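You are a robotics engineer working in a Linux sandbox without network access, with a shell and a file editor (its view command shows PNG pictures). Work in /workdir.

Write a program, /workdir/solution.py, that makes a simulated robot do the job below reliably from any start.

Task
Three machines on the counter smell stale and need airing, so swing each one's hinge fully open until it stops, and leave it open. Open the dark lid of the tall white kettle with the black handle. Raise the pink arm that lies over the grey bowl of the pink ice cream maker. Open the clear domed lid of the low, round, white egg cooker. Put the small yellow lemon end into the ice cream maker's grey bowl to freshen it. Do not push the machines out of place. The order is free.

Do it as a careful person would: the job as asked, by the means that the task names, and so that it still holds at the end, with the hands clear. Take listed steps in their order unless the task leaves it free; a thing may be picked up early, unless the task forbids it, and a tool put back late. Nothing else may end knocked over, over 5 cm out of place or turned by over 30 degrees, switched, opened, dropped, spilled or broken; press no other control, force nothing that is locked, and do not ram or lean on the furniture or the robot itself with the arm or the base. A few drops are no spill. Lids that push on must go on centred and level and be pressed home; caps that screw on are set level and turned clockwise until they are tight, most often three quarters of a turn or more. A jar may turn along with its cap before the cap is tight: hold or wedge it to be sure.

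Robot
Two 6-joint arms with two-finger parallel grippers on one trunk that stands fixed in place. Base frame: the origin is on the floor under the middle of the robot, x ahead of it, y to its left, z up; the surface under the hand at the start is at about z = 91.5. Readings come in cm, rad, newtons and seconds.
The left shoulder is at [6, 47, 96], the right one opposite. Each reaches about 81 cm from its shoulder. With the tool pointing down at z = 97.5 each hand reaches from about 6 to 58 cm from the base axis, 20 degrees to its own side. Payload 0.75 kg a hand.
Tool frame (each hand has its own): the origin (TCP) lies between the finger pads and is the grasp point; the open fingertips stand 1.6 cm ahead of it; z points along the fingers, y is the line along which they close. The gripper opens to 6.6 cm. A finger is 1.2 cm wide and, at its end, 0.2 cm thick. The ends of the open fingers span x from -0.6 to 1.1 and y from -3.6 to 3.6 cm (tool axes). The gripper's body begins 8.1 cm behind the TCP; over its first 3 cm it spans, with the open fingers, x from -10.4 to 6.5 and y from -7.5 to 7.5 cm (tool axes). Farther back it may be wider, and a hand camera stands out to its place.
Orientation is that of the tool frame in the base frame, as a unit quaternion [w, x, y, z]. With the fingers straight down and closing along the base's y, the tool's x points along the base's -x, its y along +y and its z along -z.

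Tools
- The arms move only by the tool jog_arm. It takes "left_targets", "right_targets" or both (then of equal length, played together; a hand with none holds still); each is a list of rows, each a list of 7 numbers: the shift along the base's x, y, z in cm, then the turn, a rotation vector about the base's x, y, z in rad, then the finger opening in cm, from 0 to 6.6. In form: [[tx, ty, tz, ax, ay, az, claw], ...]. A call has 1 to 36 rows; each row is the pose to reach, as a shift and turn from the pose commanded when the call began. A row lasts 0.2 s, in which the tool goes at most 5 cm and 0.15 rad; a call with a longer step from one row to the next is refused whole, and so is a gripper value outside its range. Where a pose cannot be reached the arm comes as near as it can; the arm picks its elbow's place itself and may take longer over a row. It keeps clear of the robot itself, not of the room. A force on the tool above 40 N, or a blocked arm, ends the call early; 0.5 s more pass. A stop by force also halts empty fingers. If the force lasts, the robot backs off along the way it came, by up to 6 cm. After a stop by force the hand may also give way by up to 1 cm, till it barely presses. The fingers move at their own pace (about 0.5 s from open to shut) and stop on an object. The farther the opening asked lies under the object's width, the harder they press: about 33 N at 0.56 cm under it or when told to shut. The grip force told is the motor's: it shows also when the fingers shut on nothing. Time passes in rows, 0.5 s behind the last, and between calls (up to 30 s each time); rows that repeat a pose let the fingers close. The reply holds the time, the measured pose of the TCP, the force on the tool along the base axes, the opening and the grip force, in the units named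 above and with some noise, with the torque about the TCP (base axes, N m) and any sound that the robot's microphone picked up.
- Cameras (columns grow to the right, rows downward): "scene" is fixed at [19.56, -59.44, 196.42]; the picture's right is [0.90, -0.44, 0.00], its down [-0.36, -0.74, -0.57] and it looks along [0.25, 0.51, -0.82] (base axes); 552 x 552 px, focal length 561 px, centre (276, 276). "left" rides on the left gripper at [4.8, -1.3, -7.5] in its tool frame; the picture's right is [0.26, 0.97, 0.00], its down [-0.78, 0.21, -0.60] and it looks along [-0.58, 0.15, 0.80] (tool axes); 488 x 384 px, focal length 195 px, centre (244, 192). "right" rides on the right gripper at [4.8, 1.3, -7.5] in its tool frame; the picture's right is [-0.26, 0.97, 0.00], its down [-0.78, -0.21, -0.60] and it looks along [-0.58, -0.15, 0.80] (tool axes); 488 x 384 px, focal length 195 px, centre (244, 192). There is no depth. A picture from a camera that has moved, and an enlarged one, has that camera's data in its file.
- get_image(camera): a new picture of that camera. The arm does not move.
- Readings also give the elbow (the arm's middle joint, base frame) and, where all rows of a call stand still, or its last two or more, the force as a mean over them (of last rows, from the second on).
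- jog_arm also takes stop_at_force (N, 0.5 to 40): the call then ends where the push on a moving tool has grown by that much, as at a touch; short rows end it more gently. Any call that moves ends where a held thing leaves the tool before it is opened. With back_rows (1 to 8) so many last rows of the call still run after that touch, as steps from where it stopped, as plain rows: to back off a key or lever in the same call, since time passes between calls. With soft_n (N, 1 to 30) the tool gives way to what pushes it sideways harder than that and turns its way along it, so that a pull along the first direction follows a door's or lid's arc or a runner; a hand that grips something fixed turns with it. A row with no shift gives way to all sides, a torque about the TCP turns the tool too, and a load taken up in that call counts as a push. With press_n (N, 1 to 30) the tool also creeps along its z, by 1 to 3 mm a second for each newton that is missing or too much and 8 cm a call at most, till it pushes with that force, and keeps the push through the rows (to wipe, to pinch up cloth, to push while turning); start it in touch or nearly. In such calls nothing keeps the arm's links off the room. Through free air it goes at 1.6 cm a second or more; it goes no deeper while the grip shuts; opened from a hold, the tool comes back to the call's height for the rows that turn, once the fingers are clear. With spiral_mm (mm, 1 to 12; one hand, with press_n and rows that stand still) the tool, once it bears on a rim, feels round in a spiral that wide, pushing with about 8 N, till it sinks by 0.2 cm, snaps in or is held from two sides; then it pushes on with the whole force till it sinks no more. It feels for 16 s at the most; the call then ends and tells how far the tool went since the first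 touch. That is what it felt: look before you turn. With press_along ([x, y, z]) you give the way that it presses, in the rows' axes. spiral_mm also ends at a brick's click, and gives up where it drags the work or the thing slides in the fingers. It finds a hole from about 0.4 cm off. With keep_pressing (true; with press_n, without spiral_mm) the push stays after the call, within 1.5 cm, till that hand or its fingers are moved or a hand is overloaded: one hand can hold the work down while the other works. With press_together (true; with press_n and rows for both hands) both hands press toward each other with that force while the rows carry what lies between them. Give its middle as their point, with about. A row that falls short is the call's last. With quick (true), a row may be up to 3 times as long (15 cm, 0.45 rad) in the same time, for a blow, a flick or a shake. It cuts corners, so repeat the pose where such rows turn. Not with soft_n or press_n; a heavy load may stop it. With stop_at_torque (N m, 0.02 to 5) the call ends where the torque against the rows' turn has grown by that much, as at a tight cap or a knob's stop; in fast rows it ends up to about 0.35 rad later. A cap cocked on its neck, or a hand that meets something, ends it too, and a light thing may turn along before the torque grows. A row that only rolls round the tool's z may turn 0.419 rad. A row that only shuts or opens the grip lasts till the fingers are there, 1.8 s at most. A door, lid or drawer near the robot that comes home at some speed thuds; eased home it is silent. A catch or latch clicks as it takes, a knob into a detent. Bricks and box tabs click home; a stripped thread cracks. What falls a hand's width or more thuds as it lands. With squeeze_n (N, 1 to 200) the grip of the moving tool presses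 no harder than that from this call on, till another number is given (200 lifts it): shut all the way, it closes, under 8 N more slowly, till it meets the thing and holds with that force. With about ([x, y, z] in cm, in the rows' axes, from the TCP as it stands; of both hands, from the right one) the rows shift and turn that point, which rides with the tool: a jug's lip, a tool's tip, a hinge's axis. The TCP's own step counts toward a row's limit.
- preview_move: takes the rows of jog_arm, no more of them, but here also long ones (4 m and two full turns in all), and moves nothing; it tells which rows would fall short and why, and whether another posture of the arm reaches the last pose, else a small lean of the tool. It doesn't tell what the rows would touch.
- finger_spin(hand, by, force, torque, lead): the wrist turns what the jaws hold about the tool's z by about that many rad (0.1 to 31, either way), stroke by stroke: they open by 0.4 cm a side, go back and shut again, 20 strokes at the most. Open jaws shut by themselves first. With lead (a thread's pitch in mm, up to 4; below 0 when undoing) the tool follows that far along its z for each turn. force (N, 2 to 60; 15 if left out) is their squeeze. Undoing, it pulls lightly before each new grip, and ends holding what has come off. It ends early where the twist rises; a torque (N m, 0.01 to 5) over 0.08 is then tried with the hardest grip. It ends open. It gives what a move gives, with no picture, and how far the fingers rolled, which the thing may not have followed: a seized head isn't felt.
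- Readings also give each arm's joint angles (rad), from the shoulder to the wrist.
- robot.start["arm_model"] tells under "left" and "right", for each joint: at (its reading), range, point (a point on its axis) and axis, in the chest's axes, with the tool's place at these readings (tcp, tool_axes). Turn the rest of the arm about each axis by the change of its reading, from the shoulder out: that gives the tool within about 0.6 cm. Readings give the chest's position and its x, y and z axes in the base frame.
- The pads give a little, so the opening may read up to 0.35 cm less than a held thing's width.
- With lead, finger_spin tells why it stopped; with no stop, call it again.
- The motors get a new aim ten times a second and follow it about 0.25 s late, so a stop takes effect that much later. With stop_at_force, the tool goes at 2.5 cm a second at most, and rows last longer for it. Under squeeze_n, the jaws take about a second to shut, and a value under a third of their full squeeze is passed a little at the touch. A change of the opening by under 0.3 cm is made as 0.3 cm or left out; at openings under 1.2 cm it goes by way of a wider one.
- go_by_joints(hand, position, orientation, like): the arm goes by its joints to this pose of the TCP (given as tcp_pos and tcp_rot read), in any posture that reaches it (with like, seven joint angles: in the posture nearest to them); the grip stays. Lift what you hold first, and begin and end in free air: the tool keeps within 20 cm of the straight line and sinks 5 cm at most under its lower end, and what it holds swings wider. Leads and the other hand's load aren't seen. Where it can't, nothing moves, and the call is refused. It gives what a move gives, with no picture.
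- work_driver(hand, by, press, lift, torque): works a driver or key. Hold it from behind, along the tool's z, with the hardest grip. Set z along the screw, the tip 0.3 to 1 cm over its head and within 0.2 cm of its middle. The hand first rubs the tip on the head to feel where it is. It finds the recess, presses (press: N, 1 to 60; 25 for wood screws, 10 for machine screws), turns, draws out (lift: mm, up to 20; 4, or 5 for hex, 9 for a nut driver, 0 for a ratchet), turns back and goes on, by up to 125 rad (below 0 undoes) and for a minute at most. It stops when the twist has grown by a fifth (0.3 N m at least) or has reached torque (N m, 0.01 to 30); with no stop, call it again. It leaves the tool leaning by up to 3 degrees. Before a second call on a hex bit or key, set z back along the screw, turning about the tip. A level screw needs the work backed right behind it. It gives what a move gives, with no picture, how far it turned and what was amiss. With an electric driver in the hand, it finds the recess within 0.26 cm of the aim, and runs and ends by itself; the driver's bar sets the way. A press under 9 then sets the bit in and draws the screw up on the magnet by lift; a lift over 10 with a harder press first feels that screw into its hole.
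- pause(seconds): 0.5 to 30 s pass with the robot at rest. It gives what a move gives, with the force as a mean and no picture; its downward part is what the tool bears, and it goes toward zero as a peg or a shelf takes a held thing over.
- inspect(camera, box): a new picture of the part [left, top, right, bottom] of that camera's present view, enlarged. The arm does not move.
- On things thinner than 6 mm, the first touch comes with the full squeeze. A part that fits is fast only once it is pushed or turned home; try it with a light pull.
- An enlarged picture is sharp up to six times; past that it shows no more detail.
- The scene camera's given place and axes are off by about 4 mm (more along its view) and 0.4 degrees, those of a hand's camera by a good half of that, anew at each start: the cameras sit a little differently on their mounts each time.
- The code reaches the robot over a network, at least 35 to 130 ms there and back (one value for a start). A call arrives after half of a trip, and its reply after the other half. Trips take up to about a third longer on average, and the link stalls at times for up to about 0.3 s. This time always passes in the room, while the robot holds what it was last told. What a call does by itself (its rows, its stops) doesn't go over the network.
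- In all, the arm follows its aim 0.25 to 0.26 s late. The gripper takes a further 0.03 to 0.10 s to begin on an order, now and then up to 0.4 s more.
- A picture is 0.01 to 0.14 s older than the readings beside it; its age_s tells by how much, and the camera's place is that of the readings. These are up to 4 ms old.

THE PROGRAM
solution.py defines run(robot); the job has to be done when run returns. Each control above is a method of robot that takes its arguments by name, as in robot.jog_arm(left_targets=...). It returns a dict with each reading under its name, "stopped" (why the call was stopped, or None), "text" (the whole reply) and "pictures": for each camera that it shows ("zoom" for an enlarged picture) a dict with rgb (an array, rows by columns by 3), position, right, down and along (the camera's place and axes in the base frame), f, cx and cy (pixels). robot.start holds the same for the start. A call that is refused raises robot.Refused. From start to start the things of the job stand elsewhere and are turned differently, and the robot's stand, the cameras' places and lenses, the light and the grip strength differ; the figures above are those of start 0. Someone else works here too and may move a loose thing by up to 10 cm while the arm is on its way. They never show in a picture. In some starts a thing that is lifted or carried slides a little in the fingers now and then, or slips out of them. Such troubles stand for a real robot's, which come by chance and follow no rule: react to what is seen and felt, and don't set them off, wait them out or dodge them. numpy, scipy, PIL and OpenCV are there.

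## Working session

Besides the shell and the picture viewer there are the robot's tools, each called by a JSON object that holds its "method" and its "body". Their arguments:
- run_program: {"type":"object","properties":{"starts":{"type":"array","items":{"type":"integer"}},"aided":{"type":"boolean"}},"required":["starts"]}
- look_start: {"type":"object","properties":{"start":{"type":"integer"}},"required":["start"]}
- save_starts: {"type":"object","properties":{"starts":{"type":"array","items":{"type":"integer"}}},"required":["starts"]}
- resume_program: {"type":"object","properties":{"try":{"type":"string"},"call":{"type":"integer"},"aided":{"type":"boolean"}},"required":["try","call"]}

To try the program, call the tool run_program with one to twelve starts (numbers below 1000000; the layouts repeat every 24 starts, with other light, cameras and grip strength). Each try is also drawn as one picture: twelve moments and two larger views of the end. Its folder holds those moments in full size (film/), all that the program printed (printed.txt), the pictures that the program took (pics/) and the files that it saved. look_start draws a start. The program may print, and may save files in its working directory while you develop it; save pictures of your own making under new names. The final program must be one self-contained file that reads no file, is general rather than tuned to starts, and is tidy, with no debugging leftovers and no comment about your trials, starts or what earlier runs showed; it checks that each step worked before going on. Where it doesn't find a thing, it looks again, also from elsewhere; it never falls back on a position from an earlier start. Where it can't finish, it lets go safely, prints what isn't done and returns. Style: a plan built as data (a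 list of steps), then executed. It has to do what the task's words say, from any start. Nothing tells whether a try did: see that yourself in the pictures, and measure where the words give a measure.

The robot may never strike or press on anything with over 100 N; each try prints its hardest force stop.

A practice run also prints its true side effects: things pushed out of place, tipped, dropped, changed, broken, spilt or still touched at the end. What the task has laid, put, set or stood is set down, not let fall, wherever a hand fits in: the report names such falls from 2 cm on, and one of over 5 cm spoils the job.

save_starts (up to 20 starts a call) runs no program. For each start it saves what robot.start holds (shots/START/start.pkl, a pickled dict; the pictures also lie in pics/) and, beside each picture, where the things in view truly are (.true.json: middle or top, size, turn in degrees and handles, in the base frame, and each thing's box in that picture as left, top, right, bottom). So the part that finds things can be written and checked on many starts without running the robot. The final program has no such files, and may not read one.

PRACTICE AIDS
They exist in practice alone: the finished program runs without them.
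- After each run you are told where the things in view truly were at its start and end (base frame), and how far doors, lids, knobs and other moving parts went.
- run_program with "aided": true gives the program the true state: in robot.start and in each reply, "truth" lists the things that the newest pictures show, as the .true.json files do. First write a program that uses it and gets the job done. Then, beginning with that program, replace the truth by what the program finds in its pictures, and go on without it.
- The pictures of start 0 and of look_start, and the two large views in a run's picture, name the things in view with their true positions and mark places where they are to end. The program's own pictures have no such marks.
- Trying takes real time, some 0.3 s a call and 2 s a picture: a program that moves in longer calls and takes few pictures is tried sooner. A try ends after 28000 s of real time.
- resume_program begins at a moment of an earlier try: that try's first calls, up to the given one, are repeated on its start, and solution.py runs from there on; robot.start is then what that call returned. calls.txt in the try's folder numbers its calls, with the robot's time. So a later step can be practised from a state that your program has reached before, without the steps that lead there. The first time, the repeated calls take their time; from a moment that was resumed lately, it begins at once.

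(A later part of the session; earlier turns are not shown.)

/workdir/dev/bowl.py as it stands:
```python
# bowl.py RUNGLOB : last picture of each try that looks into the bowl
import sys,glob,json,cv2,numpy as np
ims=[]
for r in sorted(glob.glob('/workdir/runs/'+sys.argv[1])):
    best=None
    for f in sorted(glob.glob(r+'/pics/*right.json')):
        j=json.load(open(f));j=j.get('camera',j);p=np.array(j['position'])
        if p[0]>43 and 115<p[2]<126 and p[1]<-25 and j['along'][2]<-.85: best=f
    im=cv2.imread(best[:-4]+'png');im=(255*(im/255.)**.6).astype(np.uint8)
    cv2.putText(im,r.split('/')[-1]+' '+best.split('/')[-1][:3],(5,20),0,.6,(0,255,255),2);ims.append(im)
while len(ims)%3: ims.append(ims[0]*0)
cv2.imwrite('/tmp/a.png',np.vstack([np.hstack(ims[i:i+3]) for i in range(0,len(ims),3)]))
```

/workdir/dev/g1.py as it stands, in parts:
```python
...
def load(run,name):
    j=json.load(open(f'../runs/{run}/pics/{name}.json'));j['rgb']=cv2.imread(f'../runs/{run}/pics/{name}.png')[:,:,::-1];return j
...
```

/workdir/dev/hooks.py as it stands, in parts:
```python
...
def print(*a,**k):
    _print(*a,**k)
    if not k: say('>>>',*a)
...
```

View /tmp/a.png

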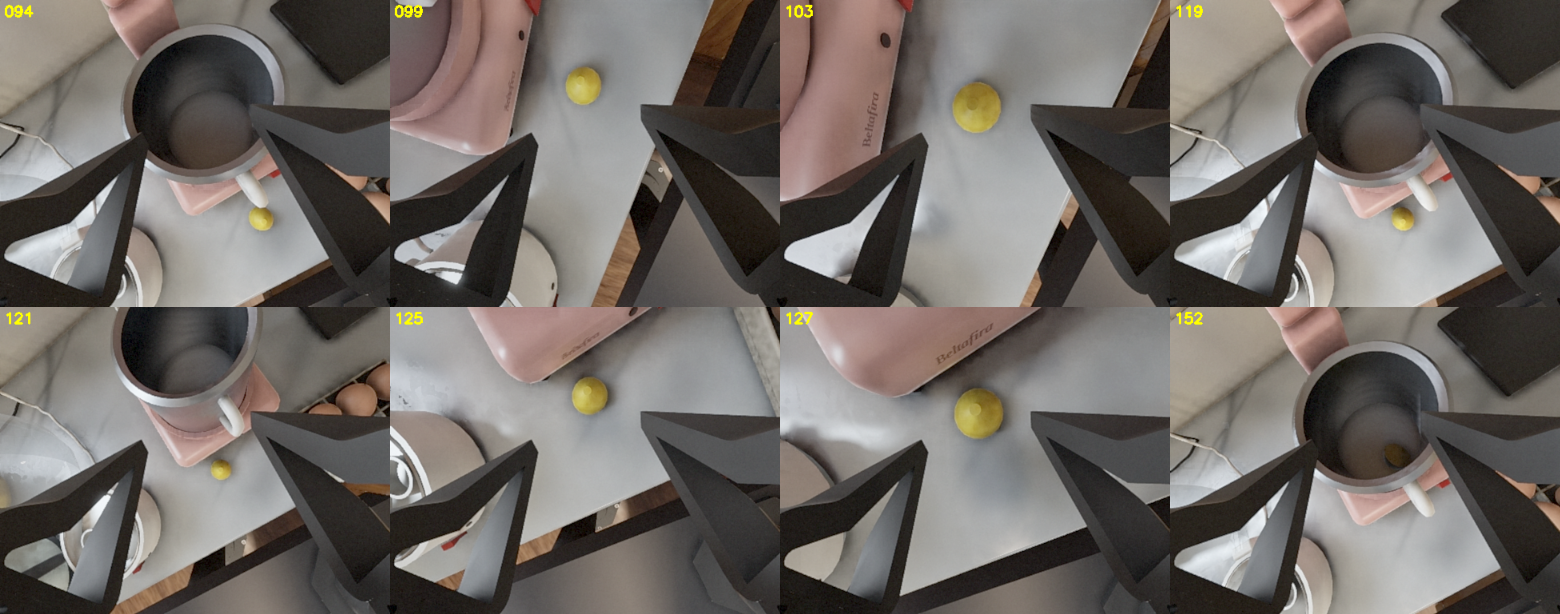

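{"method": "run_program", "body": {"starts": [46,47,48,49,50,51,52,53,54,55], "aided": false}}

```text
start 46: the program ran to its end; ended at 300 s after 126 calls; force stops 0; side effects: none; picture: runs/023_start46/film.png
truly, at the start (base frame, cm): kettle lid middle [42.3, 12.2, 111.4], turned to -0.0 degrees (shut 0.0, open 82.0); ice cream maker arm middle [57.5, -38.0, 112.1], turned to -0.0 degrees (shut 0.0, open 95.0); egg cooker lid middle [41.9, -11.0, 104.7], turned to -0.0 degrees (shut 0.0, open 100.0); lemon end middle [34.2, -35.7, 92.6], turned -17.0 degrees; freezer bowl middle [52.1, -38.0, 103.0], turned -90.0 degrees; brown egg middle [32.0, -52.1, 94.1], turned 57.0 degrees; brown egg middle [38.4, -52.1, 94.1], turned 57.0 degrees; brown egg middle [32.0, -57.3, 94.1], turned 57.0 degrees; carrot end middle [36.0, 37.5, 93.5], turned 90.0 degrees; ice cream maker switch middle [43.6, -43.2, 94.9], turned to -0.0 degrees (shut 0.0, open 18.0); brown egg middle [38.4, -57.3, 94.1], turned 57.0 degrees; egg tray middle [35.5, -57.0, 92.6], turned 90.0 degrees; scrap dish middle [36.0, 35.5, 93.3], turned 90.0 degrees; brown egg middle [32.0, -62.5, 94.1], turned 57.0 degrees; brown egg middle [38.4, -62.5, 94.1], turned 57.0 degrees; ice cream dasher middle [54.0, -38.0, 103.5], turned to 0.0 degrees (shut 0.0, open 360.0)
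truly, at the end (base frame, cm): kettle lid middle [42.3, 7.0, 117.1], turned to 81.9 degrees (shut 0.0, open 82.0); ice cream maker arm middle [66.3, -38.0, 118.9], turned to 95.0 degrees (shut 0.0, open 95.0); egg cooker lid middle [57.9, -10.9, 107.1], turned to 100.0 degrees (shut 0.0, open 100.0); freezer bowl middle [52.1, -38.0, 103.0], turned -90.0 degrees; brown egg middle [32.0, -52.1, 94.1], turned 57.0 degrees; brown egg middle [32.0, -57.3, 94.1], turned 57.0 degrees; brown egg middle [38.4, -52.1, 94.1], turned 57.0 degrees; brown egg middle [32.0, -62.5, 94.1], turned 57.0 degrees; egg tray middle [35.5, -57.0, 92.6], turned 90.0 degrees; brown egg middle [38.4, -57.3, 94.1], turned 57.0 degrees; ice cream maker switch middle [43.6, -43.2, 94.9], turned to -0.0 degrees (shut 0.0, open 18.0); brown egg middle [38.4, -62.5, 94.1], turned 57.0 degrees; dishwasher tablet middle [50.5, 36.2, 92.9], turned 110.0 degrees; tablet dish middle [50.5, 36.2, 92.7], turned 90.0 degrees; ice cream dasher middle [58.0, -38.0, 123.2], turned to -0.0 degrees (shut 0.0, open 360.0); ice cream maker middle [55.0, -38.0, 101.0], turned -90.0 degrees
truly, parts that move: kettle lid turns from 0 (shut) to 82 (open) degrees: -0 at the start, -0 to 82 on the way, 81.9 at the end; ice cream maker arm turns from 0 (shut) to 95 (open) degrees: -0 at the start, -0 to 95 on the way, 95 at the end; egg cooker lid turns from 0 (shut) to 100 (open) degrees: -0 at the start, -0 to 100 on the way, 100 at the end; ice cream maker switch turns from 0 (shut) to 18 (open) degrees: -0 at the start, -0 to -0 on the way, -0 at the end; ice cream dasher turns from 0 (shut) to 360 (open) degrees: 0 at the start, 0 to 0 on the way, -0 at the end; popcorn popper hood turns from 0 (shut) to 95 (open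) degrees: -0 at the start, -0 to -0 on the way, -0 at the end; popcorn popper switch turns from 0 (shut) to 18 (open) degrees: -0 at the start, -0 to -0 on the way, -0 at the end; kettle switch turns from 0 (shut) to 14 (open) degrees: -0 at the start, -0 to -0 on the way, 0 at the end
Trying to put the lemon end into the ice cream maker's bowl: the right arm was stopped: stopped in row 10 (right hand): the held thing left the tool; the commanded pose is now the measured one
Done: find the machines
Done: open the kettle's lid
Done: open the egg cooker's lid
Done: raise the ice cream maker's arm
Done: put the lemon end into the ice cream maker's bowl
Done: draw the hands back

start 47: the program ran to its end; ended at 313 s after 129 calls; force stops 0; side effects: none; picture: runs/023_start47/film.png
truly, at the start (base frame, cm): kettle lid middle [42.3, 12.2, 111.4], turned to -0.0 degrees (shut 0.0, open 82.0); ice cream maker arm middle [57.5, -38.0, 112.1], turned to -0.0 degrees (shut 0.0, open 95.0); egg cooker lid middle [41.9, -11.0, 104.7], turned to -0.0 degrees (shut 0.0, open 100.0); lemon end middle [30.6, -37.0, 92.6], turned 34.0 degrees; freezer bowl middle [52.1, -38.0, 103.0], turned -90.0 degrees; brown egg middle [32.0, -52.1, 94.1], turned 57.0 degrees; brown egg middle [38.4, -52.1, 94.1], turned 57.0 degrees; brown egg middle [32.0, -57.3, 94.1], turned 57.0 degrees; carrot end middle [36.0, 37.5, 93.5], turned 90.0 degrees; ice cream maker switch middle [43.6, -43.2, 94.9], turned to -0.0 degrees (shut 0.0, open 18.0); brown egg middle [38.4, -57.3, 94.1], turned 57.0 degrees; egg tray middle [35.5, -57.0, 92.6], turned 90.0 degrees; scrap dish middle [36.0, 35.5, 93.3], turned 90.0 degrees; brown egg middle [32.0, -62.5, 94.1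], turned 57.0 degrees; brown egg middle [38.4, -62.5, 94.1], turned 57.0 degrees; ice cream dasher middle [54.0, -38.0, 103.5], turned to 0.0 degrees (shut 0.0, open 360.0)
truly, at the end (base frame, cm): kettle lid middle [42.3, 7.1, 117.1], turned to 81.9 degrees (shut 0.0, open 82.0); ice cream maker arm middle [66.3, -38.0, 118.9], turned to 95.0 degrees (shut 0.0, open 95.0); egg cooker lid middle [57.8, -11.1, 107.1], turned to 100.0 degrees (shut 0.0, open 100.0); lemon end middle [56.4, -38.7, 100.0], turned 103.0 degrees; freezer bowl middle [52.1, -38.0, 103.0], turned -90.0 degrees; brown egg middle [32.0, -52.1, 94.1], turned 57.0 degrees; brown egg middle [32.0, -57.3, 94.1], turned 57.0 degrees; brown egg middle [38.4, -52.1, 94.1], turned 57.0 degrees; carrot end middle [36.0, 37.5, 93.5], turned 90.0 degrees; brown egg middle [32.0, -62.5, 94.1], turned 57.0 degrees; egg tray middle [35.5, -57.0, 92.6], turned 90.0 degrees; brown egg middle [38.4, -57.3, 94.1], turned 57.0 degrees; scrap dish middle [36.0, 35.5, 93.3], turned 90.0 degrees; ice cream maker switch middle [43.6, -43.2, 94.9], turned to -0.0 degrees (shut 0.0, open 18.0); brown egg middle [38.4, -62.5, 94.1], turned 57.0 degrees; dishwasher tablet middle [50.5, 36.2, 92.9], turned 110.0 degrees
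truly, parts that move: kettle lid turns from 0 (shut) to 82 (open) degrees: -0 at the start, -0 to 82 on the way, 81.9 at the end; ice cream maker arm turns from 0 (shut) to 95 (open) degrees: -0 at the start, -0 to 95 on the way, 95 at the end; egg cooker lid turns from 0 (shut) to 100 (open) degrees: -0 at the start, -0 to 100 on the way, 100 at the end; ice cream maker switch turns from 0 (shut) to 18 (open) degrees: -0 at the start, -0 to -0 on the way, -0 at the end; ice cream dasher turns from 0 (shut) to 360 (open) degrees: 0 at the start, 0 to 0 on the way, 0 at the end; popcorn popper hood turns from 0 (shut) to 95 (open) degrees: -0 at the start, -0 to -0 on the way, -0 at the end; popcorn popper switch turns from 0 (shut) to 18 (open) degrees: -0 at the start, -0 to -0 on the way, -0 at the end; kettle switch turns from 0 (shut) to 14 (open) degrees: -0 at the start, -0 to -0 on the way, 0 at the end
Trying to put the lemon end into the ice cream maker's bowl: the right arm was stopped: stopped in row 7 (right hand): the held thing left the tool; the commanded pose is now the measured one
Done: find the machines
Done: open the kettle's lid
Done: open the egg cooker's lid
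Done: raise the ice cream maker's arm
Done: put the lemon end into the ice cream maker's bowl
Done: draw the hands back

start 48: the program ran to its end; ended at 305 s after 122 calls; force stops 0; side effects: none; picture: runs/023_start48/film.png
truly, at the start (base frame, cm): kettle lid middle [42.3, 12.2, 111.4], turned to -0.0 degrees (shut 0.0, open 82.0); ice cream maker arm middle [57.5, -38.0, 112.1], turned to -0.0 degrees (shut 0.0, open 95.0); egg cooker lid middle [41.9, -11.0, 104.7], turned to -0.0 degrees (shut 0.0, open 100.0); lemon end middle [31.2, -32.6, 92.6], turned -23.0 degrees; freezer bowl middle [52.1, -38.0, 103.0], turned -90.0 degrees; brown egg middle [32.0, -52.1, 94.1], turned 57.0 degrees; brown egg middle [38.4, -52.1, 94.1], turned 57.0 degrees; brown egg middle [32.0, -57.3, 94.1], turned 57.0 degrees; carrot end middle [36.0, 37.5, 93.5], turned 90.0 degrees; ice cream maker switch middle [43.6, -43.2, 94.9], turned to -0.0 degrees (shut 0.0, open 18.0); brown egg middle [38.4, -57.3, 94.1], turned 57.0 degrees; egg tray middle [35.5, -57.0, 92.6], turned 90.0 degrees; scrap dish middle [36.0, 35.5, 93.3], turned 90.0 degrees; brown egg middle [32.0, -62.5, 94.1], turned 57.0 degrees; brown egg middle [38.4, -62.5, 94.1], turned 57.0 degrees; ice cream dasher middle [54.0, -38.0, 103.5], turned to 0.0 degrees (shut 0.0, open 360.0)
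truly, at the end (base frame, cm): kettle lid middle [42.4, 7.0, 117.1], turned to 81.9 degrees (shut 0.0, open 82.0); ice cream maker arm middle [66.3, -38.0, 118.9], turned to 95.0 degrees (shut 0.0, open 95.0); egg cooker lid middle [57.7, -10.9, 107.1], turned to 100.0 degrees (shut 0.0, open 100.0); freezer bowl middle [52.1, -38.0, 103.0], turned -90.0 degrees; brown egg middle [32.0, -52.1, 94.1], turned 57.0 degrees; brown egg middle [32.0, -57.3, 94.1], turned 57.0 degrees; brown egg middle [38.4, -52.1, 94.1], turned 57.0 degrees; brown egg middle [32.0, -62.5, 94.1], turned 57.0 degrees; egg tray middle [35.5, -57.0, 92.6], turned 90.0 degrees; brown egg middle [38.4, -57.3, 94.1], turned 57.0 degrees; ice cream maker switch middle [43.6, -43.2, 94.9], turned to -0.0 degrees (shut 0.0, open 18.0); brown egg middle [38.4, -62.5, 94.1], turned 57.0 degrees; dishwasher tablet middle [50.5, 36.2, 92.9], turned 110.0 degrees; tablet dish middle [50.5, 36.2, 92.7], turned 90.0 degrees; ice cream dasher middle [58.0, -38.0, 123.2], turned to 0.0 degrees (shut 0.0, open 360.0); ice cream maker middle [55.0, -38.0, 101.0], turned -90.0 degrees
truly, parts that move: kettle lid turns from 0 (shut) to 82 (open) degrees: -0 at the start, -0 to 82 on the way, 81.9 at the end; ice cream maker arm turns from 0 (shut) to 95 (open) degrees: -0 at the start, -0 to 95 on the way, 95 at the end; egg cooker lid turns from 0 (shut) to 100 (open) degrees: -0 at the start, -0 to 100 on the way, 100 at the end; ice cream maker switch turns from 0 (shut) to 18 (open) degrees: -0 at the start, -0 to -0 on the way, -0 at the end; ice cream dasher turns from 0 (shut) to 360 (open) degrees: 0 at the start, 0 to 0 on the way, 0 at the end; popcorn popper hood turns from 0 (shut) to 95 (open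) degrees: -0 at the start, -0 to -0 on the way, -0 at the end; popcorn popper switch turns from 0 (shut) to 18 (open) degrees: -0 at the start, -0 to -0 on the way, -0 at the end; kettle switch turns from 0 (shut) to 14 (open) degrees: -0 at the start, -0 to -0 on the way, 0 at the end
Trying to put the lemon end into the ice cream maker's bowl: the right arm was stopped: stopped in row 11 (right hand): the held thing left the tool; the commanded pose is now the measured one
Done: find the machines
Done: open the kettle's lid
Done: open the egg cooker's lid
Done: raise the ice cream maker's arm
Done: put the lemon end into the ice cream maker's bowl
Done: draw the hands back

start 49: the program ran to its end; ended at 274 s after 112 calls; force stops 0; side effects: none; picture: runs/023_start49/film.png
truly, at the start (base frame, cm): kettle lid middle [42.3, 12.2, 111.4], turned to -0.0 degrees (shut 0.0, open 82.0); ice cream maker arm middle [57.5, -38.0, 112.1], turned to -0.0 degrees (shut 0.0, open 95.0); egg cooker lid middle [41.9, -11.0, 104.7], turned to -0.0 degrees (shut 0.0, open 100.0); lemon end middle [32.5, -33.4, 92.6], turned 95.0 degrees; freezer bowl middle [52.1, -38.0, 103.0], turned -90.0 degrees; brown egg middle [32.0, -52.1, 94.1], turned 57.0 degrees; brown egg middle [38.4, -52.1, 94.1], turned 57.0 degrees; brown egg middle [32.0, -57.3, 94.1], turned 57.0 degrees; carrot end middle [36.0, 37.5, 93.5], turned 90.0 degrees; ice cream maker switch middle [43.6, -43.2, 94.9], turned to -0.0 degrees (shut 0.0, open 18.0); brown egg middle [38.4, -57.3, 94.1], turned 57.0 degrees; egg tray middle [35.5, -57.0, 92.6], turned 90.0 degrees; scrap dish middle [36.0, 35.5, 93.3], turned 90.0 degrees; brown egg middle [32.0, -62.5, 94.1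], turned 57.0 degrees; brown egg middle [38.4, -62.5, 94.1], turned 57.0 degrees; ice cream dasher middle [54.0, -38.0, 103.5], turned to 0.0 degrees (shut 0.0, open 360.0)
truly, at the end (base frame, cm): kettle lid middle [42.3, 7.1, 117.1], turned to 81.8 degrees (shut 0.0, open 82.0); ice cream maker arm middle [66.3, -38.0, 118.9], turned to 95.0 degrees (shut 0.0, open 95.0); egg cooker lid middle [57.7, -11.2, 107.1], turned to 100.0 degrees (shut 0.0, open 100.0); lemon end middle [56.4, -38.7, 100.0], turned 60.0 degrees; freezer bowl middle [52.1, -38.0, 103.0], turned -90.0 degrees; brown egg middle [32.0, -52.1, 94.1], turned 57.0 degrees; brown egg middle [32.0, -57.3, 94.1], turned 57.0 degrees; brown egg middle [38.4, -52.1, 94.1], turned 57.0 degrees; carrot end middle [36.0, 37.5, 93.5], turned 90.0 degrees; brown egg middle [32.0, -62.5, 94.1], turned 57.0 degrees; egg tray middle [35.5, -57.0, 92.6], turned 90.0 degrees; scrap dish middle [36.0, 35.5, 93.3], turned 90.0 degrees; brown egg middle [38.4, -57.3, 94.1], turned 57.0 degrees; ice cream maker switch middle [43.6, -43.2, 94.9], turned to -0.0 degrees (shut 0.0, open 18.0); brown egg middle [38.4, -62.5, 94.1], turned 57.0 degrees; dishwasher tablet middle [50.5, 36.2, 92.9], turned 110.0 degrees
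truly, parts that move: kettle lid turns from 0 (shut) to 82 (open) degrees: -0 at the start, -0 to 82 on the way, 81.8 at the end; ice cream maker arm turns from 0 (shut) to 95 (open) degrees: -0 at the start, -0 to 95 on the way, 95 at the end; egg cooker lid turns from 0 (shut) to 100 (open) degrees: -0 at the start, -0 to 100 on the way, 100 at the end; ice cream maker switch turns from 0 (shut) to 18 (open) degrees: -0 at the start, -0 to -0 on the way, -0 at the end; ice cream dasher turns from 0 (shut) to 360 (open) degrees: 0 at the start, 0 to 0 on the way, 0 at the end; popcorn popper hood turns from 0 (shut) to 95 (open) degrees: -0 at the start, -0 to -0 on the way, -0 at the end; popcorn popper switch turns from 0 (shut) to 18 (open) degrees: -0 at the start, -0 to -0 on the way, -0 at the end; kettle switch turns from 0 (shut) to 14 (open) degrees: -0 at the start, -0 to -0 on the way, 0 at the end
Done: find the machines
Done: open the kettle's lid
Done: open the egg cooker's lid
Done: raise the ice cream maker's arm
Done: put the lemon end into the ice cream maker's bowl
Done: draw the hands back

start 50: the program ran to its end; ended at 278 s after 110 calls; force stops 0; side effects: none; picture: runs/023_start50/film.png
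truly, at the start (base frame, cm): kettle lid middle [42.3, 12.2, 111.4], turned to -0.0 degrees (shut 0.0, open 82.0); ice cream maker arm middle [57.5, -38.0, 112.1], turned to -0.0 degrees (shut 0.0, open 95.0); egg cooker lid middle [41.9, -11.0, 104.7], turned to -0.0 degrees (shut 0.0, open 100.0); lemon end middle [31.9, -23.7, 92.6], turned -135.0 degrees; freezer bowl middle [52.1, -38.0, 103.0], turned -90.0 degrees; brown egg middle [32.0, -52.1, 94.1], turned 57.0 degrees; brown egg middle [38.4, -52.1, 94.1], turned 57.0 degrees; brown egg middle [32.0, -57.3, 94.1], turned 57.0 degrees; carrot end middle [36.0, 37.5, 93.5], turned 90.0 degrees; ice cream maker switch middle [43.6, -43.2, 94.9], turned to -0.0 degrees (shut 0.0, open 18.0); brown egg middle [38.4, -57.3, 94.1], turned 57.0 degrees; egg tray middle [35.5, -57.0, 92.6], turned 90.0 degrees; brown egg middle [32.0, -62.5, 94.1], turned 57.0 degrees; scrap dish middle [36.0, 35.5, 93.3], turned 90.0 degrees; brown egg middle [38.4, -62.5, 94.1], turned 57.0 degrees; ice cream dasher middle [54.0, -38.0, 103.5], turned to 0.0 degrees (shut 0.0, open 360.0)
truly, at the end (base frame, cm): kettle lid middle [42.4, 6.9, 117.1], turned to 81.9 degrees (shut 0.0, open 82.0); ice cream maker arm middle [66.3, -38.0, 118.9], turned to 95.0 degrees (shut 0.0, open 95.0); egg cooker lid middle [57.7, -11.2, 107.1], turned to 100.0 degrees (shut 0.0, open 100.0); lemon end middle [56.7, -39.0, 100.0], turned -141.0 degrees; freezer bowl middle [52.1, -38.0, 103.0], turned -90.0 degrees; brown egg middle [32.0, -52.1, 94.1], turned 57.0 degrees; brown egg middle [32.0, -57.3, 94.1], turned 57.0 degrees; carrot end middle [36.0, 37.5, 93.5], turned 90.0 degrees; brown egg middle [38.4, -52.1, 94.1], turned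 57.0 degrees; scrap dish middle [36.0, 35.5, 93.3], turned 90.0 degrees; brown egg middle [32.0, -62.5, 94.1], turned 57.0 degrees; egg tray middle [35.5, -57.0, 92.6], turned 90.0 degrees; brown egg middle [38.4, -57.3, 94.1], turned 57.0 degrees; ice cream maker switch middle [43.6, -43.2, 94.9], turned to -0.0 degrees (shut 0.0, open 18.0); brown egg middle [38.4, -62.5, 94.1], turned 57.0 degrees; dishwasher tablet middle [50.5, 36.2, 92.9], turned 110.0 degrees
truly, parts that move: kettle lid turns from 0 (shut) to 82 (open) degrees: -0 at the start, -0 to 82 on the way, 81.9 at the end; ice cream maker arm turns from 0 (shut) to 95 (open) degrees: -0 at the start, -0 to 95 on the way, 95 at the end; egg cooker lid turns from 0 (shut) to 100 (open) degrees: -0 at the start, -0 to 100 on the way, 100 at the end; ice cream maker switch turns from 0 (shut) to 18 (open) degrees: -0 at the start, -0 to -0 on the way, -0 at the end; ice cream dasher turns from 0 (shut) to 360 (open) degrees: 0 at the start, 0 to 0 on the way, 0 at the end; popcorn popper hood turns from 0 (shut) to 95 (open) degrees: -0 at the start, -0 to -0 on the way, -0 at the end; popcorn popper switch turns from 0 (shut) to 18 (open) degrees: -0 at the start, -0 to -0 on the way, -0 at the end; kettle switch turns from 0 (shut) to 14 (open) degrees: -0 at the start, -0 to -0 on the way, 0 at the end
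Trying to put the lemon end into the ice cream maker's bowl: the right arm was stopped: stopped in row 11 (right hand): the held thing left the tool; the commanded pose is now the measured one
Done: find the machines
Done: open the kettle's lid
Done: open the egg cooker's lid
Done: raise the ice cream maker's arm
Done: put the lemon end into the ice cream maker's bowl
Done: draw the hands back

start 51: the program ran to its end; ended at 261 s after 102 calls; force stops 0; side effects: none; picture: runs/023_start51/film.png
truly, at the start (base frame, cm): kettle lid middle [42.3, 12.2, 111.4], turned to -0.0 degrees (shut 0.0, open 82.0); ice cream maker arm middle [57.5, -38.0, 112.1], turned to -0.0 degrees (shut 0.0, open 95.0); egg cooker lid middle [41.9, -11.0, 104.7], turned to -0.0 degrees (shut 0.0, open 100.0); lemon end middle [33.0, -32.4, 92.6], turned 119.0 degrees; freezer bowl middle [52.1, -38.0, 103.0], turned -90.0 degrees; brown egg middle [32.0, -52.1, 94.1], turned 57.0 degrees; brown egg middle [38.4, -52.1, 94.1], turned 57.0 degrees; brown egg middle [32.0, -57.3, 94.1], turned 57.0 degrees; ice cream maker switch middle [43.6, -43.2, 94.9], turned to -0.0 degrees (shut 0.0, open 18.0); carrot end middle [36.0, 37.5, 93.5], turned 90.0 degrees; brown egg middle [38.4, -57.3, 94.1], turned 57.0 degrees; egg tray middle [35.5, -57.0, 92.6], turned 90.0 degrees; scrap dish middle [36.0, 35.5, 93.3], turned 90.0 degrees; brown egg middle [32.0, -62.5, 94.1], turned 57.0 degrees; brown egg middle [38.4, -62.5, 94.1], turned 57.0 degrees; ice cream dasher middle [54.0, -38.0, 103.5], turned to 0.0 degrees (shut 0.0, open 360.0)
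truly, at the end (base frame, cm): kettle lid middle [42.3, 7.0, 117.1], turned to 81.8 degrees (shut 0.0, open 82.0); ice cream maker arm middle [66.3, -38.0, 118.9], turned to 95.0 degrees (shut 0.0, open 95.0); egg cooker lid middle [57.9, -11.2, 107.1], turned to 100.0 degrees (shut 0.0, open 100.0); freezer bowl middle [52.1, -38.0, 103.0], turned -90.0 degrees; brown egg middle [32.0, -52.1, 94.1], turned 57.0 degrees; brown egg middle [32.0, -57.3, 94.1], turned 57.0 degrees; brown egg middle [38.4, -52.1, 94.1], turned 57.0 degrees; brown egg middle [32.0, -62.5, 94.1], turned 57.0 degrees; egg tray middle [35.5, -57.0, 92.6], turned 90.0 degrees; brown egg middle [38.4, -57.3, 94.1], turned 57.0 degrees; ice cream maker switch middle [43.6, -43.2, 94.9], turned to -0.0 degrees (shut 0.0, open 18.0); brown egg middle [38.4, -62.5, 94.1], turned 57.0 degrees; dishwasher tablet middle [50.5, 36.2, 92.9], turned 110.0 degrees; tablet dish middle [50.5, 36.2, 92.7], turned 90.0 degrees; ice cream dasher middle [58.0, -38.0, 123.2], turned to 0.0 degrees (shut 0.0, open 360.0); ice cream maker middle [55.0, -38.0, 101.0], turned -90.0 degrees
truly, parts that move: kettle lid turns from 0 (shut) to 82 (open) degrees: -0 at the start, -0 to 82 on the way, 81.8 at the end; ice cream maker arm turns from 0 (shut) to 95 (open) degrees: -0 at the start, -0 to 95 on the way, 95 at the end; egg cooker lid turns from 0 (shut) to 100 (open) degrees: -0 at the start, -0 to 100 on the way, 100 at the end; ice cream maker switch turns from 0 (shut) to 18 (open) degrees: -0 at the start, -0 to -0 on the way, -0 at the end; ice cream dasher turns from 0 (shut) to 360 (open) degrees: 0 at the start, 0 to 0 on the way, 0 at the end; popcorn popper hood turns from 0 (shut) to 95 (open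) degrees: -0 at the start, -0 to -0 on the way, -0 at the end; popcorn popper switch turns from 0 (shut) to 18 (open) degrees: -0 at the start, -0 to -0 on the way, -0 at the end; kettle switch turns from 0 (shut) to 14 (open) degrees: -0 at the start, -0 to -0 on the way, 0 at the end
Done: find the machines
Done: open the kettle's lid
Done: open the egg cooker's lid
Done: raise the ice cream maker's arm
Done: put the lemon end into the ice cream maker's bowl
Done: draw the hands back

start 52: the program ran to its end; ended at 277 s after 112 calls; force stops 0; side effects: none; picture: runs/023_start52/film.png
truly, at the start (base frame, cm): kettle lid middle [42.3, 12.2, 111.4], turned to -0.0 degrees (shut 0.0, open 82.0); ice cream maker arm middle [57.5, -38.0, 112.1], turned to -0.0 degrees (shut 0.0, open 95.0); egg cooker lid middle [41.9, -11.0, 104.7], turned to -0.0 degrees (shut 0.0, open 100.0); lemon end middle [34.7, -32.5, 92.6], turned 21.0 degrees; freezer bowl middle [52.1, -38.0, 103.0], turned -90.0 degrees; brown egg middle [32.0, -52.1, 94.1], turned 57.0 degrees; brown egg middle [38.4, -52.1, 94.1], turned 57.0 degrees; brown egg middle [32.0, -57.3, 94.1], turned 57.0 degrees; carrot end middle [36.0, 37.5, 93.5], turned 90.0 degrees; ice cream maker switch middle [43.6, -43.2, 94.9], turned to -0.0 degrees (shut 0.0, open 18.0); brown egg middle [38.4, -57.3, 94.1], turned 57.0 degrees; egg tray middle [35.5, -57.0, 92.6], turned 90.0 degrees; scrap dish middle [36.0, 35.5, 93.3], turned 90.0 degrees; brown egg middle [32.0, -62.5, 94.1], turned 57.0 degrees; brown egg middle [38.4, -62.5, 94.1], turned 57.0 degrees; ice cream dasher middle [54.0, -38.0, 103.5], turned to 0.0 degrees (shut 0.0, open 360.0)
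truly, at the end (base frame, cm): kettle lid middle [42.3, 7.2, 117.1], turned to 81.9 degrees (shut 0.0, open 82.0); ice cream maker arm middle [66.3, -38.0, 118.9], turned to 95.0 degrees (shut 0.0, open 95.0); egg cooker lid middle [57.7, -11.0, 107.1], turned to 100.0 degrees (shut 0.0, open 100.0); freezer bowl middle [52.1, -38.0, 103.0], turned -90.0 degrees; brown egg middle [32.0, -52.1, 94.1], turned 57.0 degrees; brown egg middle [32.0, -57.3, 94.1], turned 57.0 degrees; brown egg middle [38.4, -52.1, 94.1], turned 57.0 degrees; brown egg middle [32.0, -62.5, 94.1], turned 57.0 degrees; egg tray middle [35.5, -57.0, 92.6], turned 90.0 degrees; brown egg middle [38.4, -57.3, 94.1], turned 57.0 degrees; ice cream maker switch middle [43.6, -43.2, 94.9], turned to -0.0 degrees (shut 0.0, open 18.0); brown egg middle [38.4, -62.5, 94.1], turned 57.0 degrees; dishwasher tablet middle [50.5, 36.2, 92.9], turned 110.0 degrees; tablet dish middle [50.5, 36.2, 92.7], turned 90.0 degrees; ice cream dasher middle [58.0, -38.0, 123.2], turned to 0.0 degrees (shut 0.0, open 360.0); ice cream maker middle [55.0, -38.0, 101.0], turned -90.0 degrees
truly, parts that move: kettle lid turns from 0 (shut) to 82 (open) degrees: -0 at the start, -0 to 82 on the way, 81.9 at the end; ice cream maker arm turns from 0 (shut) to 95 (open) degrees: -0 at the start, -0 to 95 on the way, 95 at the end; egg cooker lid turns from 0 (shut) to 100 (open) degrees: -0 at the start, -0 to 100 on the way, 100 at the end; ice cream maker switch turns from 0 (shut) to 18 (open) degrees: -0 at the start, -0 to -0 on the way, -0 at the end; ice cream dasher turns from 0 (shut) to 360 (open) degrees: 0 at the start, 0 to 0 on the way, 0 at the end; popcorn popper hood turns from 0 (shut) to 95 (open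) degrees: -0 at the start, -0 to -0 on the way, -0 at the end; popcorn popper switch turns from 0 (shut) to 18 (open) degrees: -0 at the start, -0 to -0 on the way, -0 at the end; kettle switch turns from 0 (shut) to 14 (open) degrees: -0 at the start, -0 to -0 on the way, 0 at the end
Done: find the machines
Done: open the kettle's lid
Done: open the egg cooker's lid
Done: raise the ice cream maker's arm
Done: put the lemon end into the ice cream maker's bowl
Done: draw the hands back

start 53: the program ran to its end; ended at 272 s after 109 calls; force stops 0; side effects: none; picture: runs/023_start53/film.png
truly, at the start (base frame, cm): kettle lid middle [42.3, 17.2, 111.4], turned to -0.0 degrees (shut 0.0, open 82.0); ice cream maker arm middle [57.5, -33.0, 112.1], turned to -0.0 degrees (shut 0.0, open 95.0); egg cooker lid middle [41.9, -6.0, 104.7], turned to -0.0 degrees (shut 0.0, open 100.0); lemon end middle [33.3, -34.9, 92.6], turned -51.0 degrees; freezer bowl middle [52.1, -33.0, 103.0], turned -90.0 degrees; brown egg middle [32.0, -47.1, 94.1], turned 57.0 degrees; brown egg middle [32.0, -52.3, 94.1], turned 57.0 degrees; brown egg middle [38.4, -47.1, 94.1], turned 57.0 degrees; carrot end middle [36.0, 42.5, 93.5], turned 90.0 degrees; brown egg middle [38.4, -52.3, 94.1], turned 57.0 degrees; brown egg middle [32.0, -57.5, 94.1], turned 57.0 degrees; scrap dish middle [36.0, 40.5, 93.3], turned 90.0 degrees; egg tray middle [35.5, -52.0, 92.6], turned 90.0 degrees; brown egg middle [38.4, -57.5, 94.1], turned 57.0 degrees; ice cream maker switch middle [43.6, -38.2, 94.9], turned to -0.0 degrees (shut 0.0, open 18.0); ice cream dasher middle [54.0, -33.0, 103.5], turned to 0.0 degrees (shut 0.0, open 360.0)
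truly, at the end (base frame, cm): kettle lid middle [42.3, 12.0, 117.1], turned to 82.0 degrees (shut 0.0, open 82.0); ice cream maker arm middle [66.3, -33.0, 118.9], turned to 95.0 degrees (shut 0.0, open 95.0); egg cooker lid middle [57.7, -6.3, 107.1], turned to 100.0 degrees (shut 0.0, open 100.0); lemon end middle [56.2, -34.0, 100.0], turned -27.0 degrees; freezer bowl middle [52.1, -33.0, 103.0], turned -90.0 degrees; brown egg middle [32.0, -47.1, 94.1], turned 57.0 degrees; brown egg middle [32.0, -52.3, 94.1], turned 57.0 degrees; brown egg middle [32.0, -57.5, 94.1], turned 57.0 degrees; carrot end middle [36.0, 42.5, 93.5], turned 90.0 degrees; brown egg middle [38.4, -47.1, 94.1], turned 57.0 degrees; scrap dish middle [36.0, 40.5, 93.3], turned 90.0 degrees; egg tray middle [35.5, -52.0, 92.6], turned 90.0 degrees; brown egg middle [38.4, -52.3, 94.1], turned 57.0 degrees; brown egg middle [38.4, -57.5, 94.1], turned 57.0 degrees; ice cream maker switch middle [43.6, -38.2, 94.9], turned to -0.0 degrees (shut 0.0, open 18.0); dishwasher tablet middle [50.5, 41.2, 92.9], turned 110.0 degrees
truly, parts that move: kettle lid turns from 0 (shut) to 82 (open) degrees: -0 at the start, -0 to 82 on the way, 82 at the end; ice cream maker arm turns from 0 (shut) to 95 (open) degrees: -0 at the start, -0 to 95 on the way, 95 at the end; egg cooker lid turns from 0 (shut) to 100 (open) degrees: -0 at the start, -0 to 100 on the way, 100 at the end; ice cream maker switch turns from 0 (shut) to 18 (open) degrees: -0 at the start, -0 to -0 on the way, -0 at the end; ice cream dasher turns from 0 (shut) to 360 (open) degrees: 0 at the start, 0 to 0 on the way, 0 at the end; cereal dispenser knob turns from 0 (shut) to 360 (open) degrees: -0 at the start, -0 to -0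 on the way, -0 at the end; popcorn popper hood turns from 0 (shut) to 95 (open) degrees: -0 at the start, -0 to -0 on the way, -0 at the end; popcorn popper switch turns from 0 (shut) to 18 (open) degrees: -0 at the start, -0 to -0 on the way, -0 at the end
Done: find the machines
Done: open the kettle's lid
Done: open the egg cooker's lid
Done: raise the ice cream maker's arm
Done: put the lemon end into the ice cream maker's bowl
Done: draw the hands back

start 54: the program ran to its end; ended at 280 s after 106 calls; force stops 0; side effects: none; picture: runs/023_start54/film.png
truly, at the start (base frame, cm): kettle lid middle [42.3, 12.2, 111.4], turned to -0.0 degrees (shut 0.0, open 82.0); ice cream maker arm middle [57.5, -38.0, 112.1], turned to -0.0 degrees (shut 0.0, open 95.0); egg cooker lid middle [41.9, -11.0, 104.7], turned to -0.0 degrees (shut 0.0, open 100.0); lemon end middle [32.2, -31.3, 92.6], turned 123.0 degrees; freezer bowl middle [52.1, -38.0, 103.0], turned -90.0 degrees; brown egg middle [32.0, -52.1, 94.1], turned 57.0 degrees; brown egg middle [38.4, -52.1, 94.1], turned 57.0 degrees; brown egg middle [32.0, -57.3, 94.1], turned 57.0 degrees; carrot end middle [36.0, 37.5, 93.5], turned 90.0 degrees; ice cream maker switch middle [43.6, -43.2, 94.9], turned to -0.0 degrees (shut 0.0, open 18.0); brown egg middle [38.4, -57.3, 94.1], turned 57.0 degrees; egg tray middle [35.5, -57.0, 92.6], turned 90.0 degrees; scrap dish middle [36.0, 35.5, 93.3], turned 90.0 degrees; brown egg middle [32.0, -62.5, 94.1], turned 57.0 degrees; brown egg middle [38.4, -62.5, 94.1], turned 57.0 degrees; ice cream dasher middle [54.0, -38.0, 103.5], turned to 0.0 degrees (shut 0.0, open 360.0)
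truly, at the end (base frame, cm): kettle lid middle [42.3, 7.1, 117.1], turned to 81.8 degrees (shut 0.0, open 82.0); ice cream maker arm middle [66.3, -38.0, 118.9], turned to 95.0 degrees (shut 0.0, open 95.0); egg cooker lid middle [57.8, -10.9, 107.1], turned to 100.0 degrees (shut 0.0, open 100.0); lemon end middle [56.6, -38.6, 100.0], turned 102.0 degrees; freezer bowl middle [52.2, -37.9, 103.0], turned -90.0 degrees; brown egg middle [32.0, -52.1, 94.1], turned 57.0 degrees; brown egg middle [32.0, -57.3, 94.1], turned 57.0 degrees; carrot end middle [36.0, 37.5, 93.5], turned 90.0 degrees; brown egg middle [38.4, -52.1, 94.1], turned 57.0 degrees; scrap dish middle [36.0, 35.5, 93.3], turned 90.0 degrees; brown egg middle [32.0, -62.5, 94.1], turned 57.0 degrees; egg tray middle [35.5, -57.0, 92.6], turned 90.0 degrees; brown egg middle [38.4, -57.3, 94.1], turned 57.0 degrees; ice cream maker switch middle [43.6, -43.2, 94.9], turned to -0.0 degrees (shut 0.0, open 18.0); brown egg middle [38.4, -62.5, 94.1], turned 57.0 degrees; dishwasher tablet middle [50.5, 36.2, 92.9], turned 110.0 degrees
truly, parts that move: kettle lid turns from 0 (shut) to 82 (open) degrees: -0 at the start, -0 to 82 on the way, 81.8 at the end; ice cream maker arm turns from 0 (shut) to 95 (open) degrees: -0 at the start, -0 to 95 on the way, 95 at the end; egg cooker lid turns from 0 (shut) to 100 (open) degrees: -0 at the start, -0 to 100 on the way, 100 at the end; ice cream maker switch turns from 0 (shut) to 18 (open) degrees: -0 at the start, -0 to -0 on the way, -0 at the end; ice cream dasher turns from 0 (shut) to 360 (open) degrees: 0 at the start, 0 to 0 on the way, 0 at the end; popcorn popper hood turns from 0 (shut) to 95 (open) degrees: -0 at the start, -0 to -0 on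 the way, -0 at the end; popcorn popper switch turns from 0 (shut) to 18 (open) degrees: -0 at the start, -0 to -0 on the way, -0 at the end; kettle switch turns from 0 (shut) to 14 (open) degrees: -0 at the start, -0 to -0 on the way, 0 at the end
Done: find the machines
Done: open the kettle's lid
Done: open the egg cooker's lid
Done: raise the ice cream maker's arm
Done: put the lemon end into the ice cream maker's bowl
Done: draw the hands back

start 55: the program ran to its end; ended at 314 s after 133 calls; force stops 0; side effects: none; picture: runs/023_start55/film.png
truly, at the start (base frame, cm): kettle lid middle [42.3, 12.2, 111.4], turned to -0.0 degrees (shut 0.0, open 82.0); ice cream maker arm middle [57.5, -38.0, 112.1], turned to -0.0 degrees (shut 0.0, open 95.0); egg cooker lid middle [41.9, -11.0, 104.7], turned to -0.0 degrees (shut 0.0, open 100.0); lemon end middle [38.1, -23.5, 92.6], turned -113.0 degrees; freezer bowl middle [52.1, -38.0, 103.0], turned -90.0 degrees; brown egg middle [32.0, -52.1, 94.1], turned 57.0 degrees; brown egg middle [38.4, -52.1, 94.1], turned 57.0 degrees; brown egg middle [32.0, -57.3, 94.1], turned 57.0 degrees; carrot end middle [36.0, 37.5, 93.5], turned 90.0 degrees; ice cream maker switch middle [43.6, -43.2, 94.9], turned to -0.0 degrees (shut 0.0, open 18.0); brown egg middle [38.4, -57.3, 94.1], turned 57.0 degrees; egg tray middle [35.5, -57.0, 92.6], turned 90.0 degrees; scrap dish middle [36.0, 35.5, 93.3], turned 90.0 degrees; brown egg middle [32.0, -62.5, 94.1], turned 57.0 degrees; brown egg middle [38.4, -62.5, 94.1], turned 57.0 degrees; ice cream dasher middle [54.0, -38.0, 103.5], turned to 0.0 degrees (shut 0.0, open 360.0)
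truly, at the end (base frame, cm): kettle lid middle [42.3, 7.1, 117.1], turned to 81.9 degrees (shut 0.0, open 82.0); ice cream maker arm middle [66.3, -38.0, 118.9], turned to 95.0 degrees (shut 0.0, open 95.0); egg cooker lid middle [57.6, -10.9, 107.1], turned to 100.0 degrees (shut 0.0, open 100.0); lemon end middle [56.6, -38.8, 100.0], turned -39.0 degrees; freezer bowl middle [52.1, -38.0, 103.0], turned -90.0 degrees; brown egg middle [32.0, -52.1, 94.1], turned 57.0 degrees; brown egg middle [32.0, -57.3, 94.1], turned 57.0 degrees; carrot end middle [36.0, 37.5, 93.5], turned 90.0 degrees; brown egg middle [38.4, -52.1, 94.1], turned 57.0 degrees; scrap dish middle [36.0, 35.5, 93.3], turned 90.0 degrees; brown egg middle [32.0, -62.5, 94.1], turned 57.0 degrees; egg tray middle [35.5, -57.0, 92.6], turned 90.0 degrees; brown egg middle [38.4, -57.3, 94.1], turned 57.0 degrees; ice cream maker switch middle [43.6, -43.2, 94.9], turned to -0.0 degrees (shut 0.0, open 18.0); brown egg middle [38.4, -62.5, 94.1], turned 57.0 degrees; dishwasher tablet middle [50.5, 36.2, 92.9], turned 110.0 degrees
truly, parts that move: kettle lid turns from 0 (shut) to 82 (open) degrees: -0 at the start, -0 to 82 on the way, 81.9 at the end; ice cream maker arm turns from 0 (shut) to 95 (open) degrees: -0 at the start, -0 to 95 on the way, 95 at the end; egg cooker lid turns from 0 (shut) to 100 (open) degrees: -0 at the start, -0 to 100 on the way, 100 at the end; ice cream maker switch turns from 0 (shut) to 18 (open) degrees: -0 at the start, -0 to -0 on the way, -0 at the end; ice cream dasher turns from 0 (shut) to 360 (open) degrees: 0 at the start, 0 to 0 on the way, 0 at the end; popcorn popper hood turns from 0 (shut) to 95 (open) degrees: -0 at the start, -0 to -0 on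 the way, -0 at the end; popcorn popper switch turns from 0 (shut) to 18 (open) degrees: -0 at the start, -0 to -0 on the way, -0 at the end; kettle switch turns from 0 (shut) to 14 (open) degrees: -0 at the start, -0 to -0 on the way, 0 at the end
Trying to put the lemon end into the ice cream maker's bowl: the right arm was stopped: stopped in row 1 (right hand): the held thing left the tool; the commanded pose is now the measured one
Done: find the machines
Done: open the kettle's lid
Done: open the egg cooker's lid
Done: raise the ice cream maker's arm
Done: put the lemon end into the ice cream maker's bowl
Done: draw the hands back
```

```bash
cd /workdir; python3 dev/bowl.py '023*'; python3 -c "
import cv2;i=cv2.imread('/tmp/a.png');cv2.imwrite('/tmp/a.png',cv2.resize(i,None,fx=.7,fy=.7,interpolation=cv2.INTER_AREA))"
```

```text
(no output)
```

View /tmp/a.png

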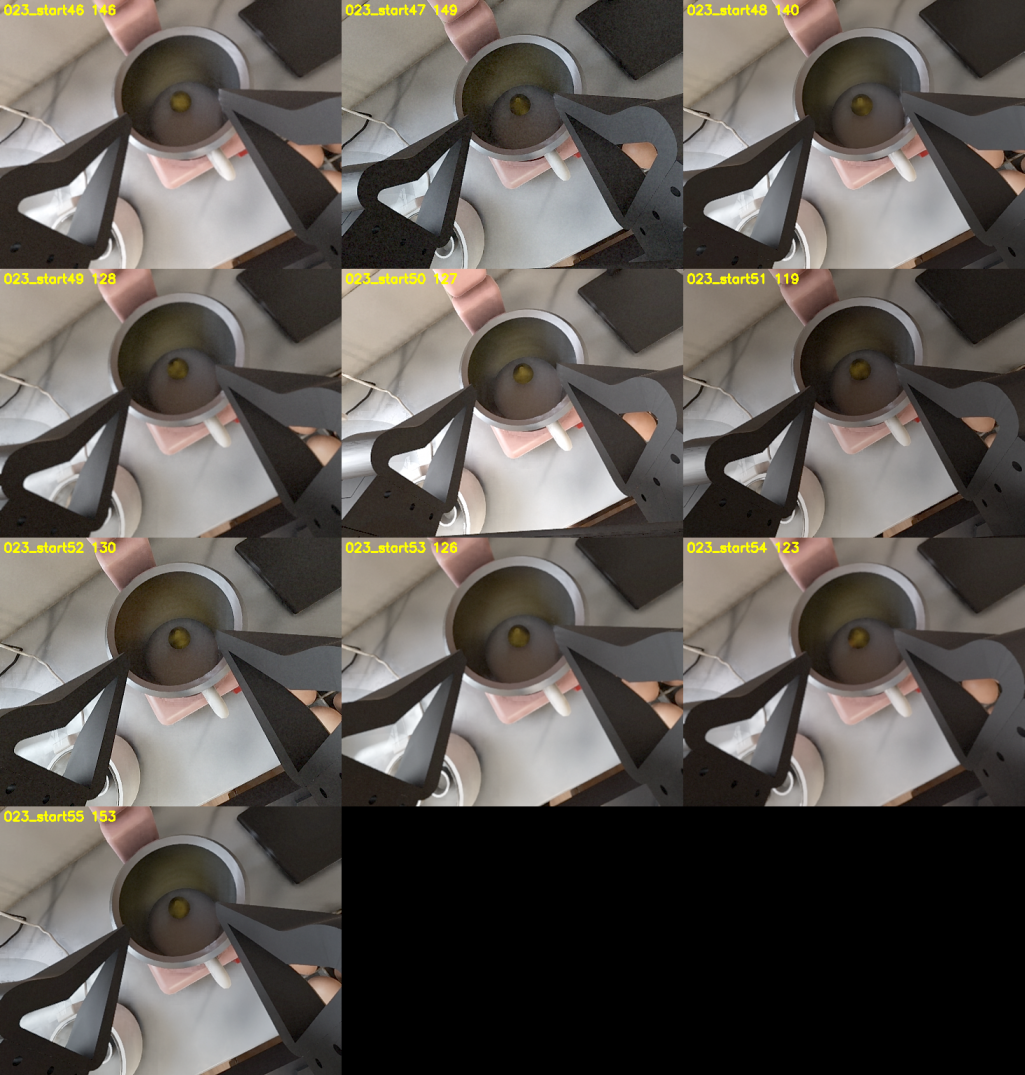

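```bash
cd /workdir; cmp solution.py dev/final_v1.py && echo same; python3 - <<'E'
import json,glob,numpy as np
for s in (46,47,48,49,50,55):
    r=f'runs/023_start{s}'
    C=[l.split() for l in open(r+'/calls.txt')]
    P=[f for f in sorted(glob.glob(r+'/pics/*.json')) if '/000_' not in f]
    k=0;out=[];last=0
    for c in C:
        t=float(c[1])
        if c[3]=='get_image':
            j=json.load(open(P[k]));j=j.get('camera',j);out.append((int(c[0]),f"\n  [{c[0]} t{t:.0f} pic{P[k].split('/')[-1][:3]} {np.round(j['position']).astype(int).tolist()}]"));k+=1
        else: out.append((int(c[0]),f'{t-last:.1f}'))
        last=t
    print('==',s,' '.join(o for n,o in out if 70<=n<=len(C)-6))
E
```

```text
same
== 46 
  [70 t187 pic092 [40, -34, 123]] 3.5 0.9 
  [73 t191 pic095 [38, -35, 110]] 2.1 0.9 
  [76 t194 pic099 [39, -36, 104]] 1.1 1.9 1.0 1.3 4.2 1.3 1.4 2.6 3.8 1.3 1.5 3.0 1.9 
  [90 t221 pic115 [46, -36, 122]] 2.3 
  [92 t223 pic117 [40, -34, 123]] 3.0 0.9 
  [95 t227 pic120 [38, -35, 110]] 2.1 1.0 
  [98 t230 pic124 [39, -36, 104]] 1.1 1.9 1.0 1.3 4.0 1.3 1.4 2.5 3.0 2.8 2.3 
  [110 t253 pic138 [46, -36, 122]] 3.7 3.3 1.6 6.8 1.1 2.0 
  [117 t272 pic146 [46, -36, 122]] 2.4 6.7 
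  [120 t281 pic149 [29, -41, 127]]
== 47 4.3 1.0 1.0 
  [73 t196 pic095 [29, -41, 110]] 2.3 
  [75 t199 pic098 [29, -41, 104]] 1.4 2.1 1.4 6.2 1.3 1.4 2.6 3.0 3.8 2.7 1.4 1.4 1.2 1.9 
  [90 t230 pic115 [46, -37, 122]] 2.4 
  [92 t233 pic117 [40, -34, 123]] 2.6 1.0 1.1 
  [96 t238 pic122 [42, -33, 110]] 2.4 
  [98 t240 pic124 [42, -33, 104]] 1.5 1.9 1.0 1.4 3.4 1.4 1.3 2.6 3.1 2.4 2.3 
  [110 t263 pic138 [46, -37, 122]] 3.8 0.9 1.0 1.0 3.4 1.7 6.8 1.0 2.0 
  [120 t284 pic149 [46, -37, 122]] 2.4 6.9 
  [123 t294 pic152 [29, -41, 127]]
== 48 
  [70 t194 pic091 [40, -31, 108]] 2.2 
  [72 t196 pic093 [39, -32, 103]] 1.2 1.8 1.0 1.4 4.6 1.5 1.4 2.6 3.3 1.4 1.4 3.5 2.0 
  [86 t223 pic109 [47, -36, 122]] 2.4 
  [88 t226 pic111 [41, -34, 123]] 3.0 1.0 1.1 
  [92 t231 pic116 [37, -33, 110]] 2.3 
  [94 t233 pic118 [37, -33, 104]] 1.2 2.0 1.0 1.4 3.3 1.4 1.4 2.6 3.0 2.9 2.4 
  [106 t256 pic132 [47, -36, 122]] 3.8 3.4 2.9 6.9 1.2 2.0 
  [113 t276 pic140 [47, -36, 122]] 2.4 6.7 
  [116 t286 pic143 [29, -41, 127]]
== 49 1.8 2.0 3.4 
  [73 t184 pic093 [29, -41, 126]] 9.0 2.0 
  [76 t195 pic097 [46, -36, 123]] 2.6 
  [78 t197 pic099 [40, -34, 123]] 3.6 0.9 1.0 
  [82 t203 pic103 [37, -33, 110]] 2.4 
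  [84 t205 pic106 [37, -33, 104]] 1.2 1.9 1.4 3.3 1.4 1.4 2.5 3.0 2.8 2.4 
  [95 t227 pic118 [46, -36, 123]] 3.8 0.9 3.4 1.6 6.7 1.0 2.0 
  [103 t246 pic128 [46, -36, 122]] 2.4 6.6 
  [106 t255 pic131 [29, -41, 126]]
== 50 9.3 2.1 
  [72 t195 pic094 [47, -37, 121]] 2.5 
  [74 t197 pic096 [41, -35, 122]] 2.9 1.0 
  [77 t201 pic099 [32, -25, 110]] 2.3 
  [79 t204 pic101 [33, -26, 105]] 1.4 1.8 1.0 1.4 3.8 1.4 1.4 2.6 3.1 3.0 2.4 
  [91 t227 pic115 [47, -37, 121]] 3.8 1.0 1.0 1.0 3.6 6.5 1.4 1.4 2.0 
  [101 t249 pic127 [47, -37, 122]] 2.4 6.8 
  [104 t258 pic131 [30, -41, 127]]
== 55 1.8 2.0 3.4 
  [73 t182 pic094 [30, -41, 126]] 9.1 2.0 
  [76 t193 pic098 [47, -38, 121]] 2.4 
  [78 t196 pic100 [41, -36, 122]] 5.2 1.0 
  [81 t202 pic103 [34, -31, 109]] 2.5 
  [83 t204 pic106 [35, -30, 103]] 1.4 1.7 1.4 4.3 1.4 1.4 2.5 3.1 1.0 1.3 1.4 4.6 2.0 
  [97 t232 pic122 [47, -38, 121]] 2.3 
  [99 t234 pic124 [41, -36, 122]] 4.2 0.9 1.0 
  [103 t240 pic128 [36, -30, 110]] 2.4 
  [105 t243 pic131 [36, -30, 104]] 1.3 1.9 1.4 4.6 1.3 1.4 2.6 2.9 3.8 2.4 
  [116 t267 pic143 [47, -38, 121]] 3.7 1.0 3.3 1.6 6.8 0.9 2.0 
  [124 t286 pic153 [47, -38, 121]] 2.4 6.6 
  [127 t295 pic156 [29, -40, 127]]
```

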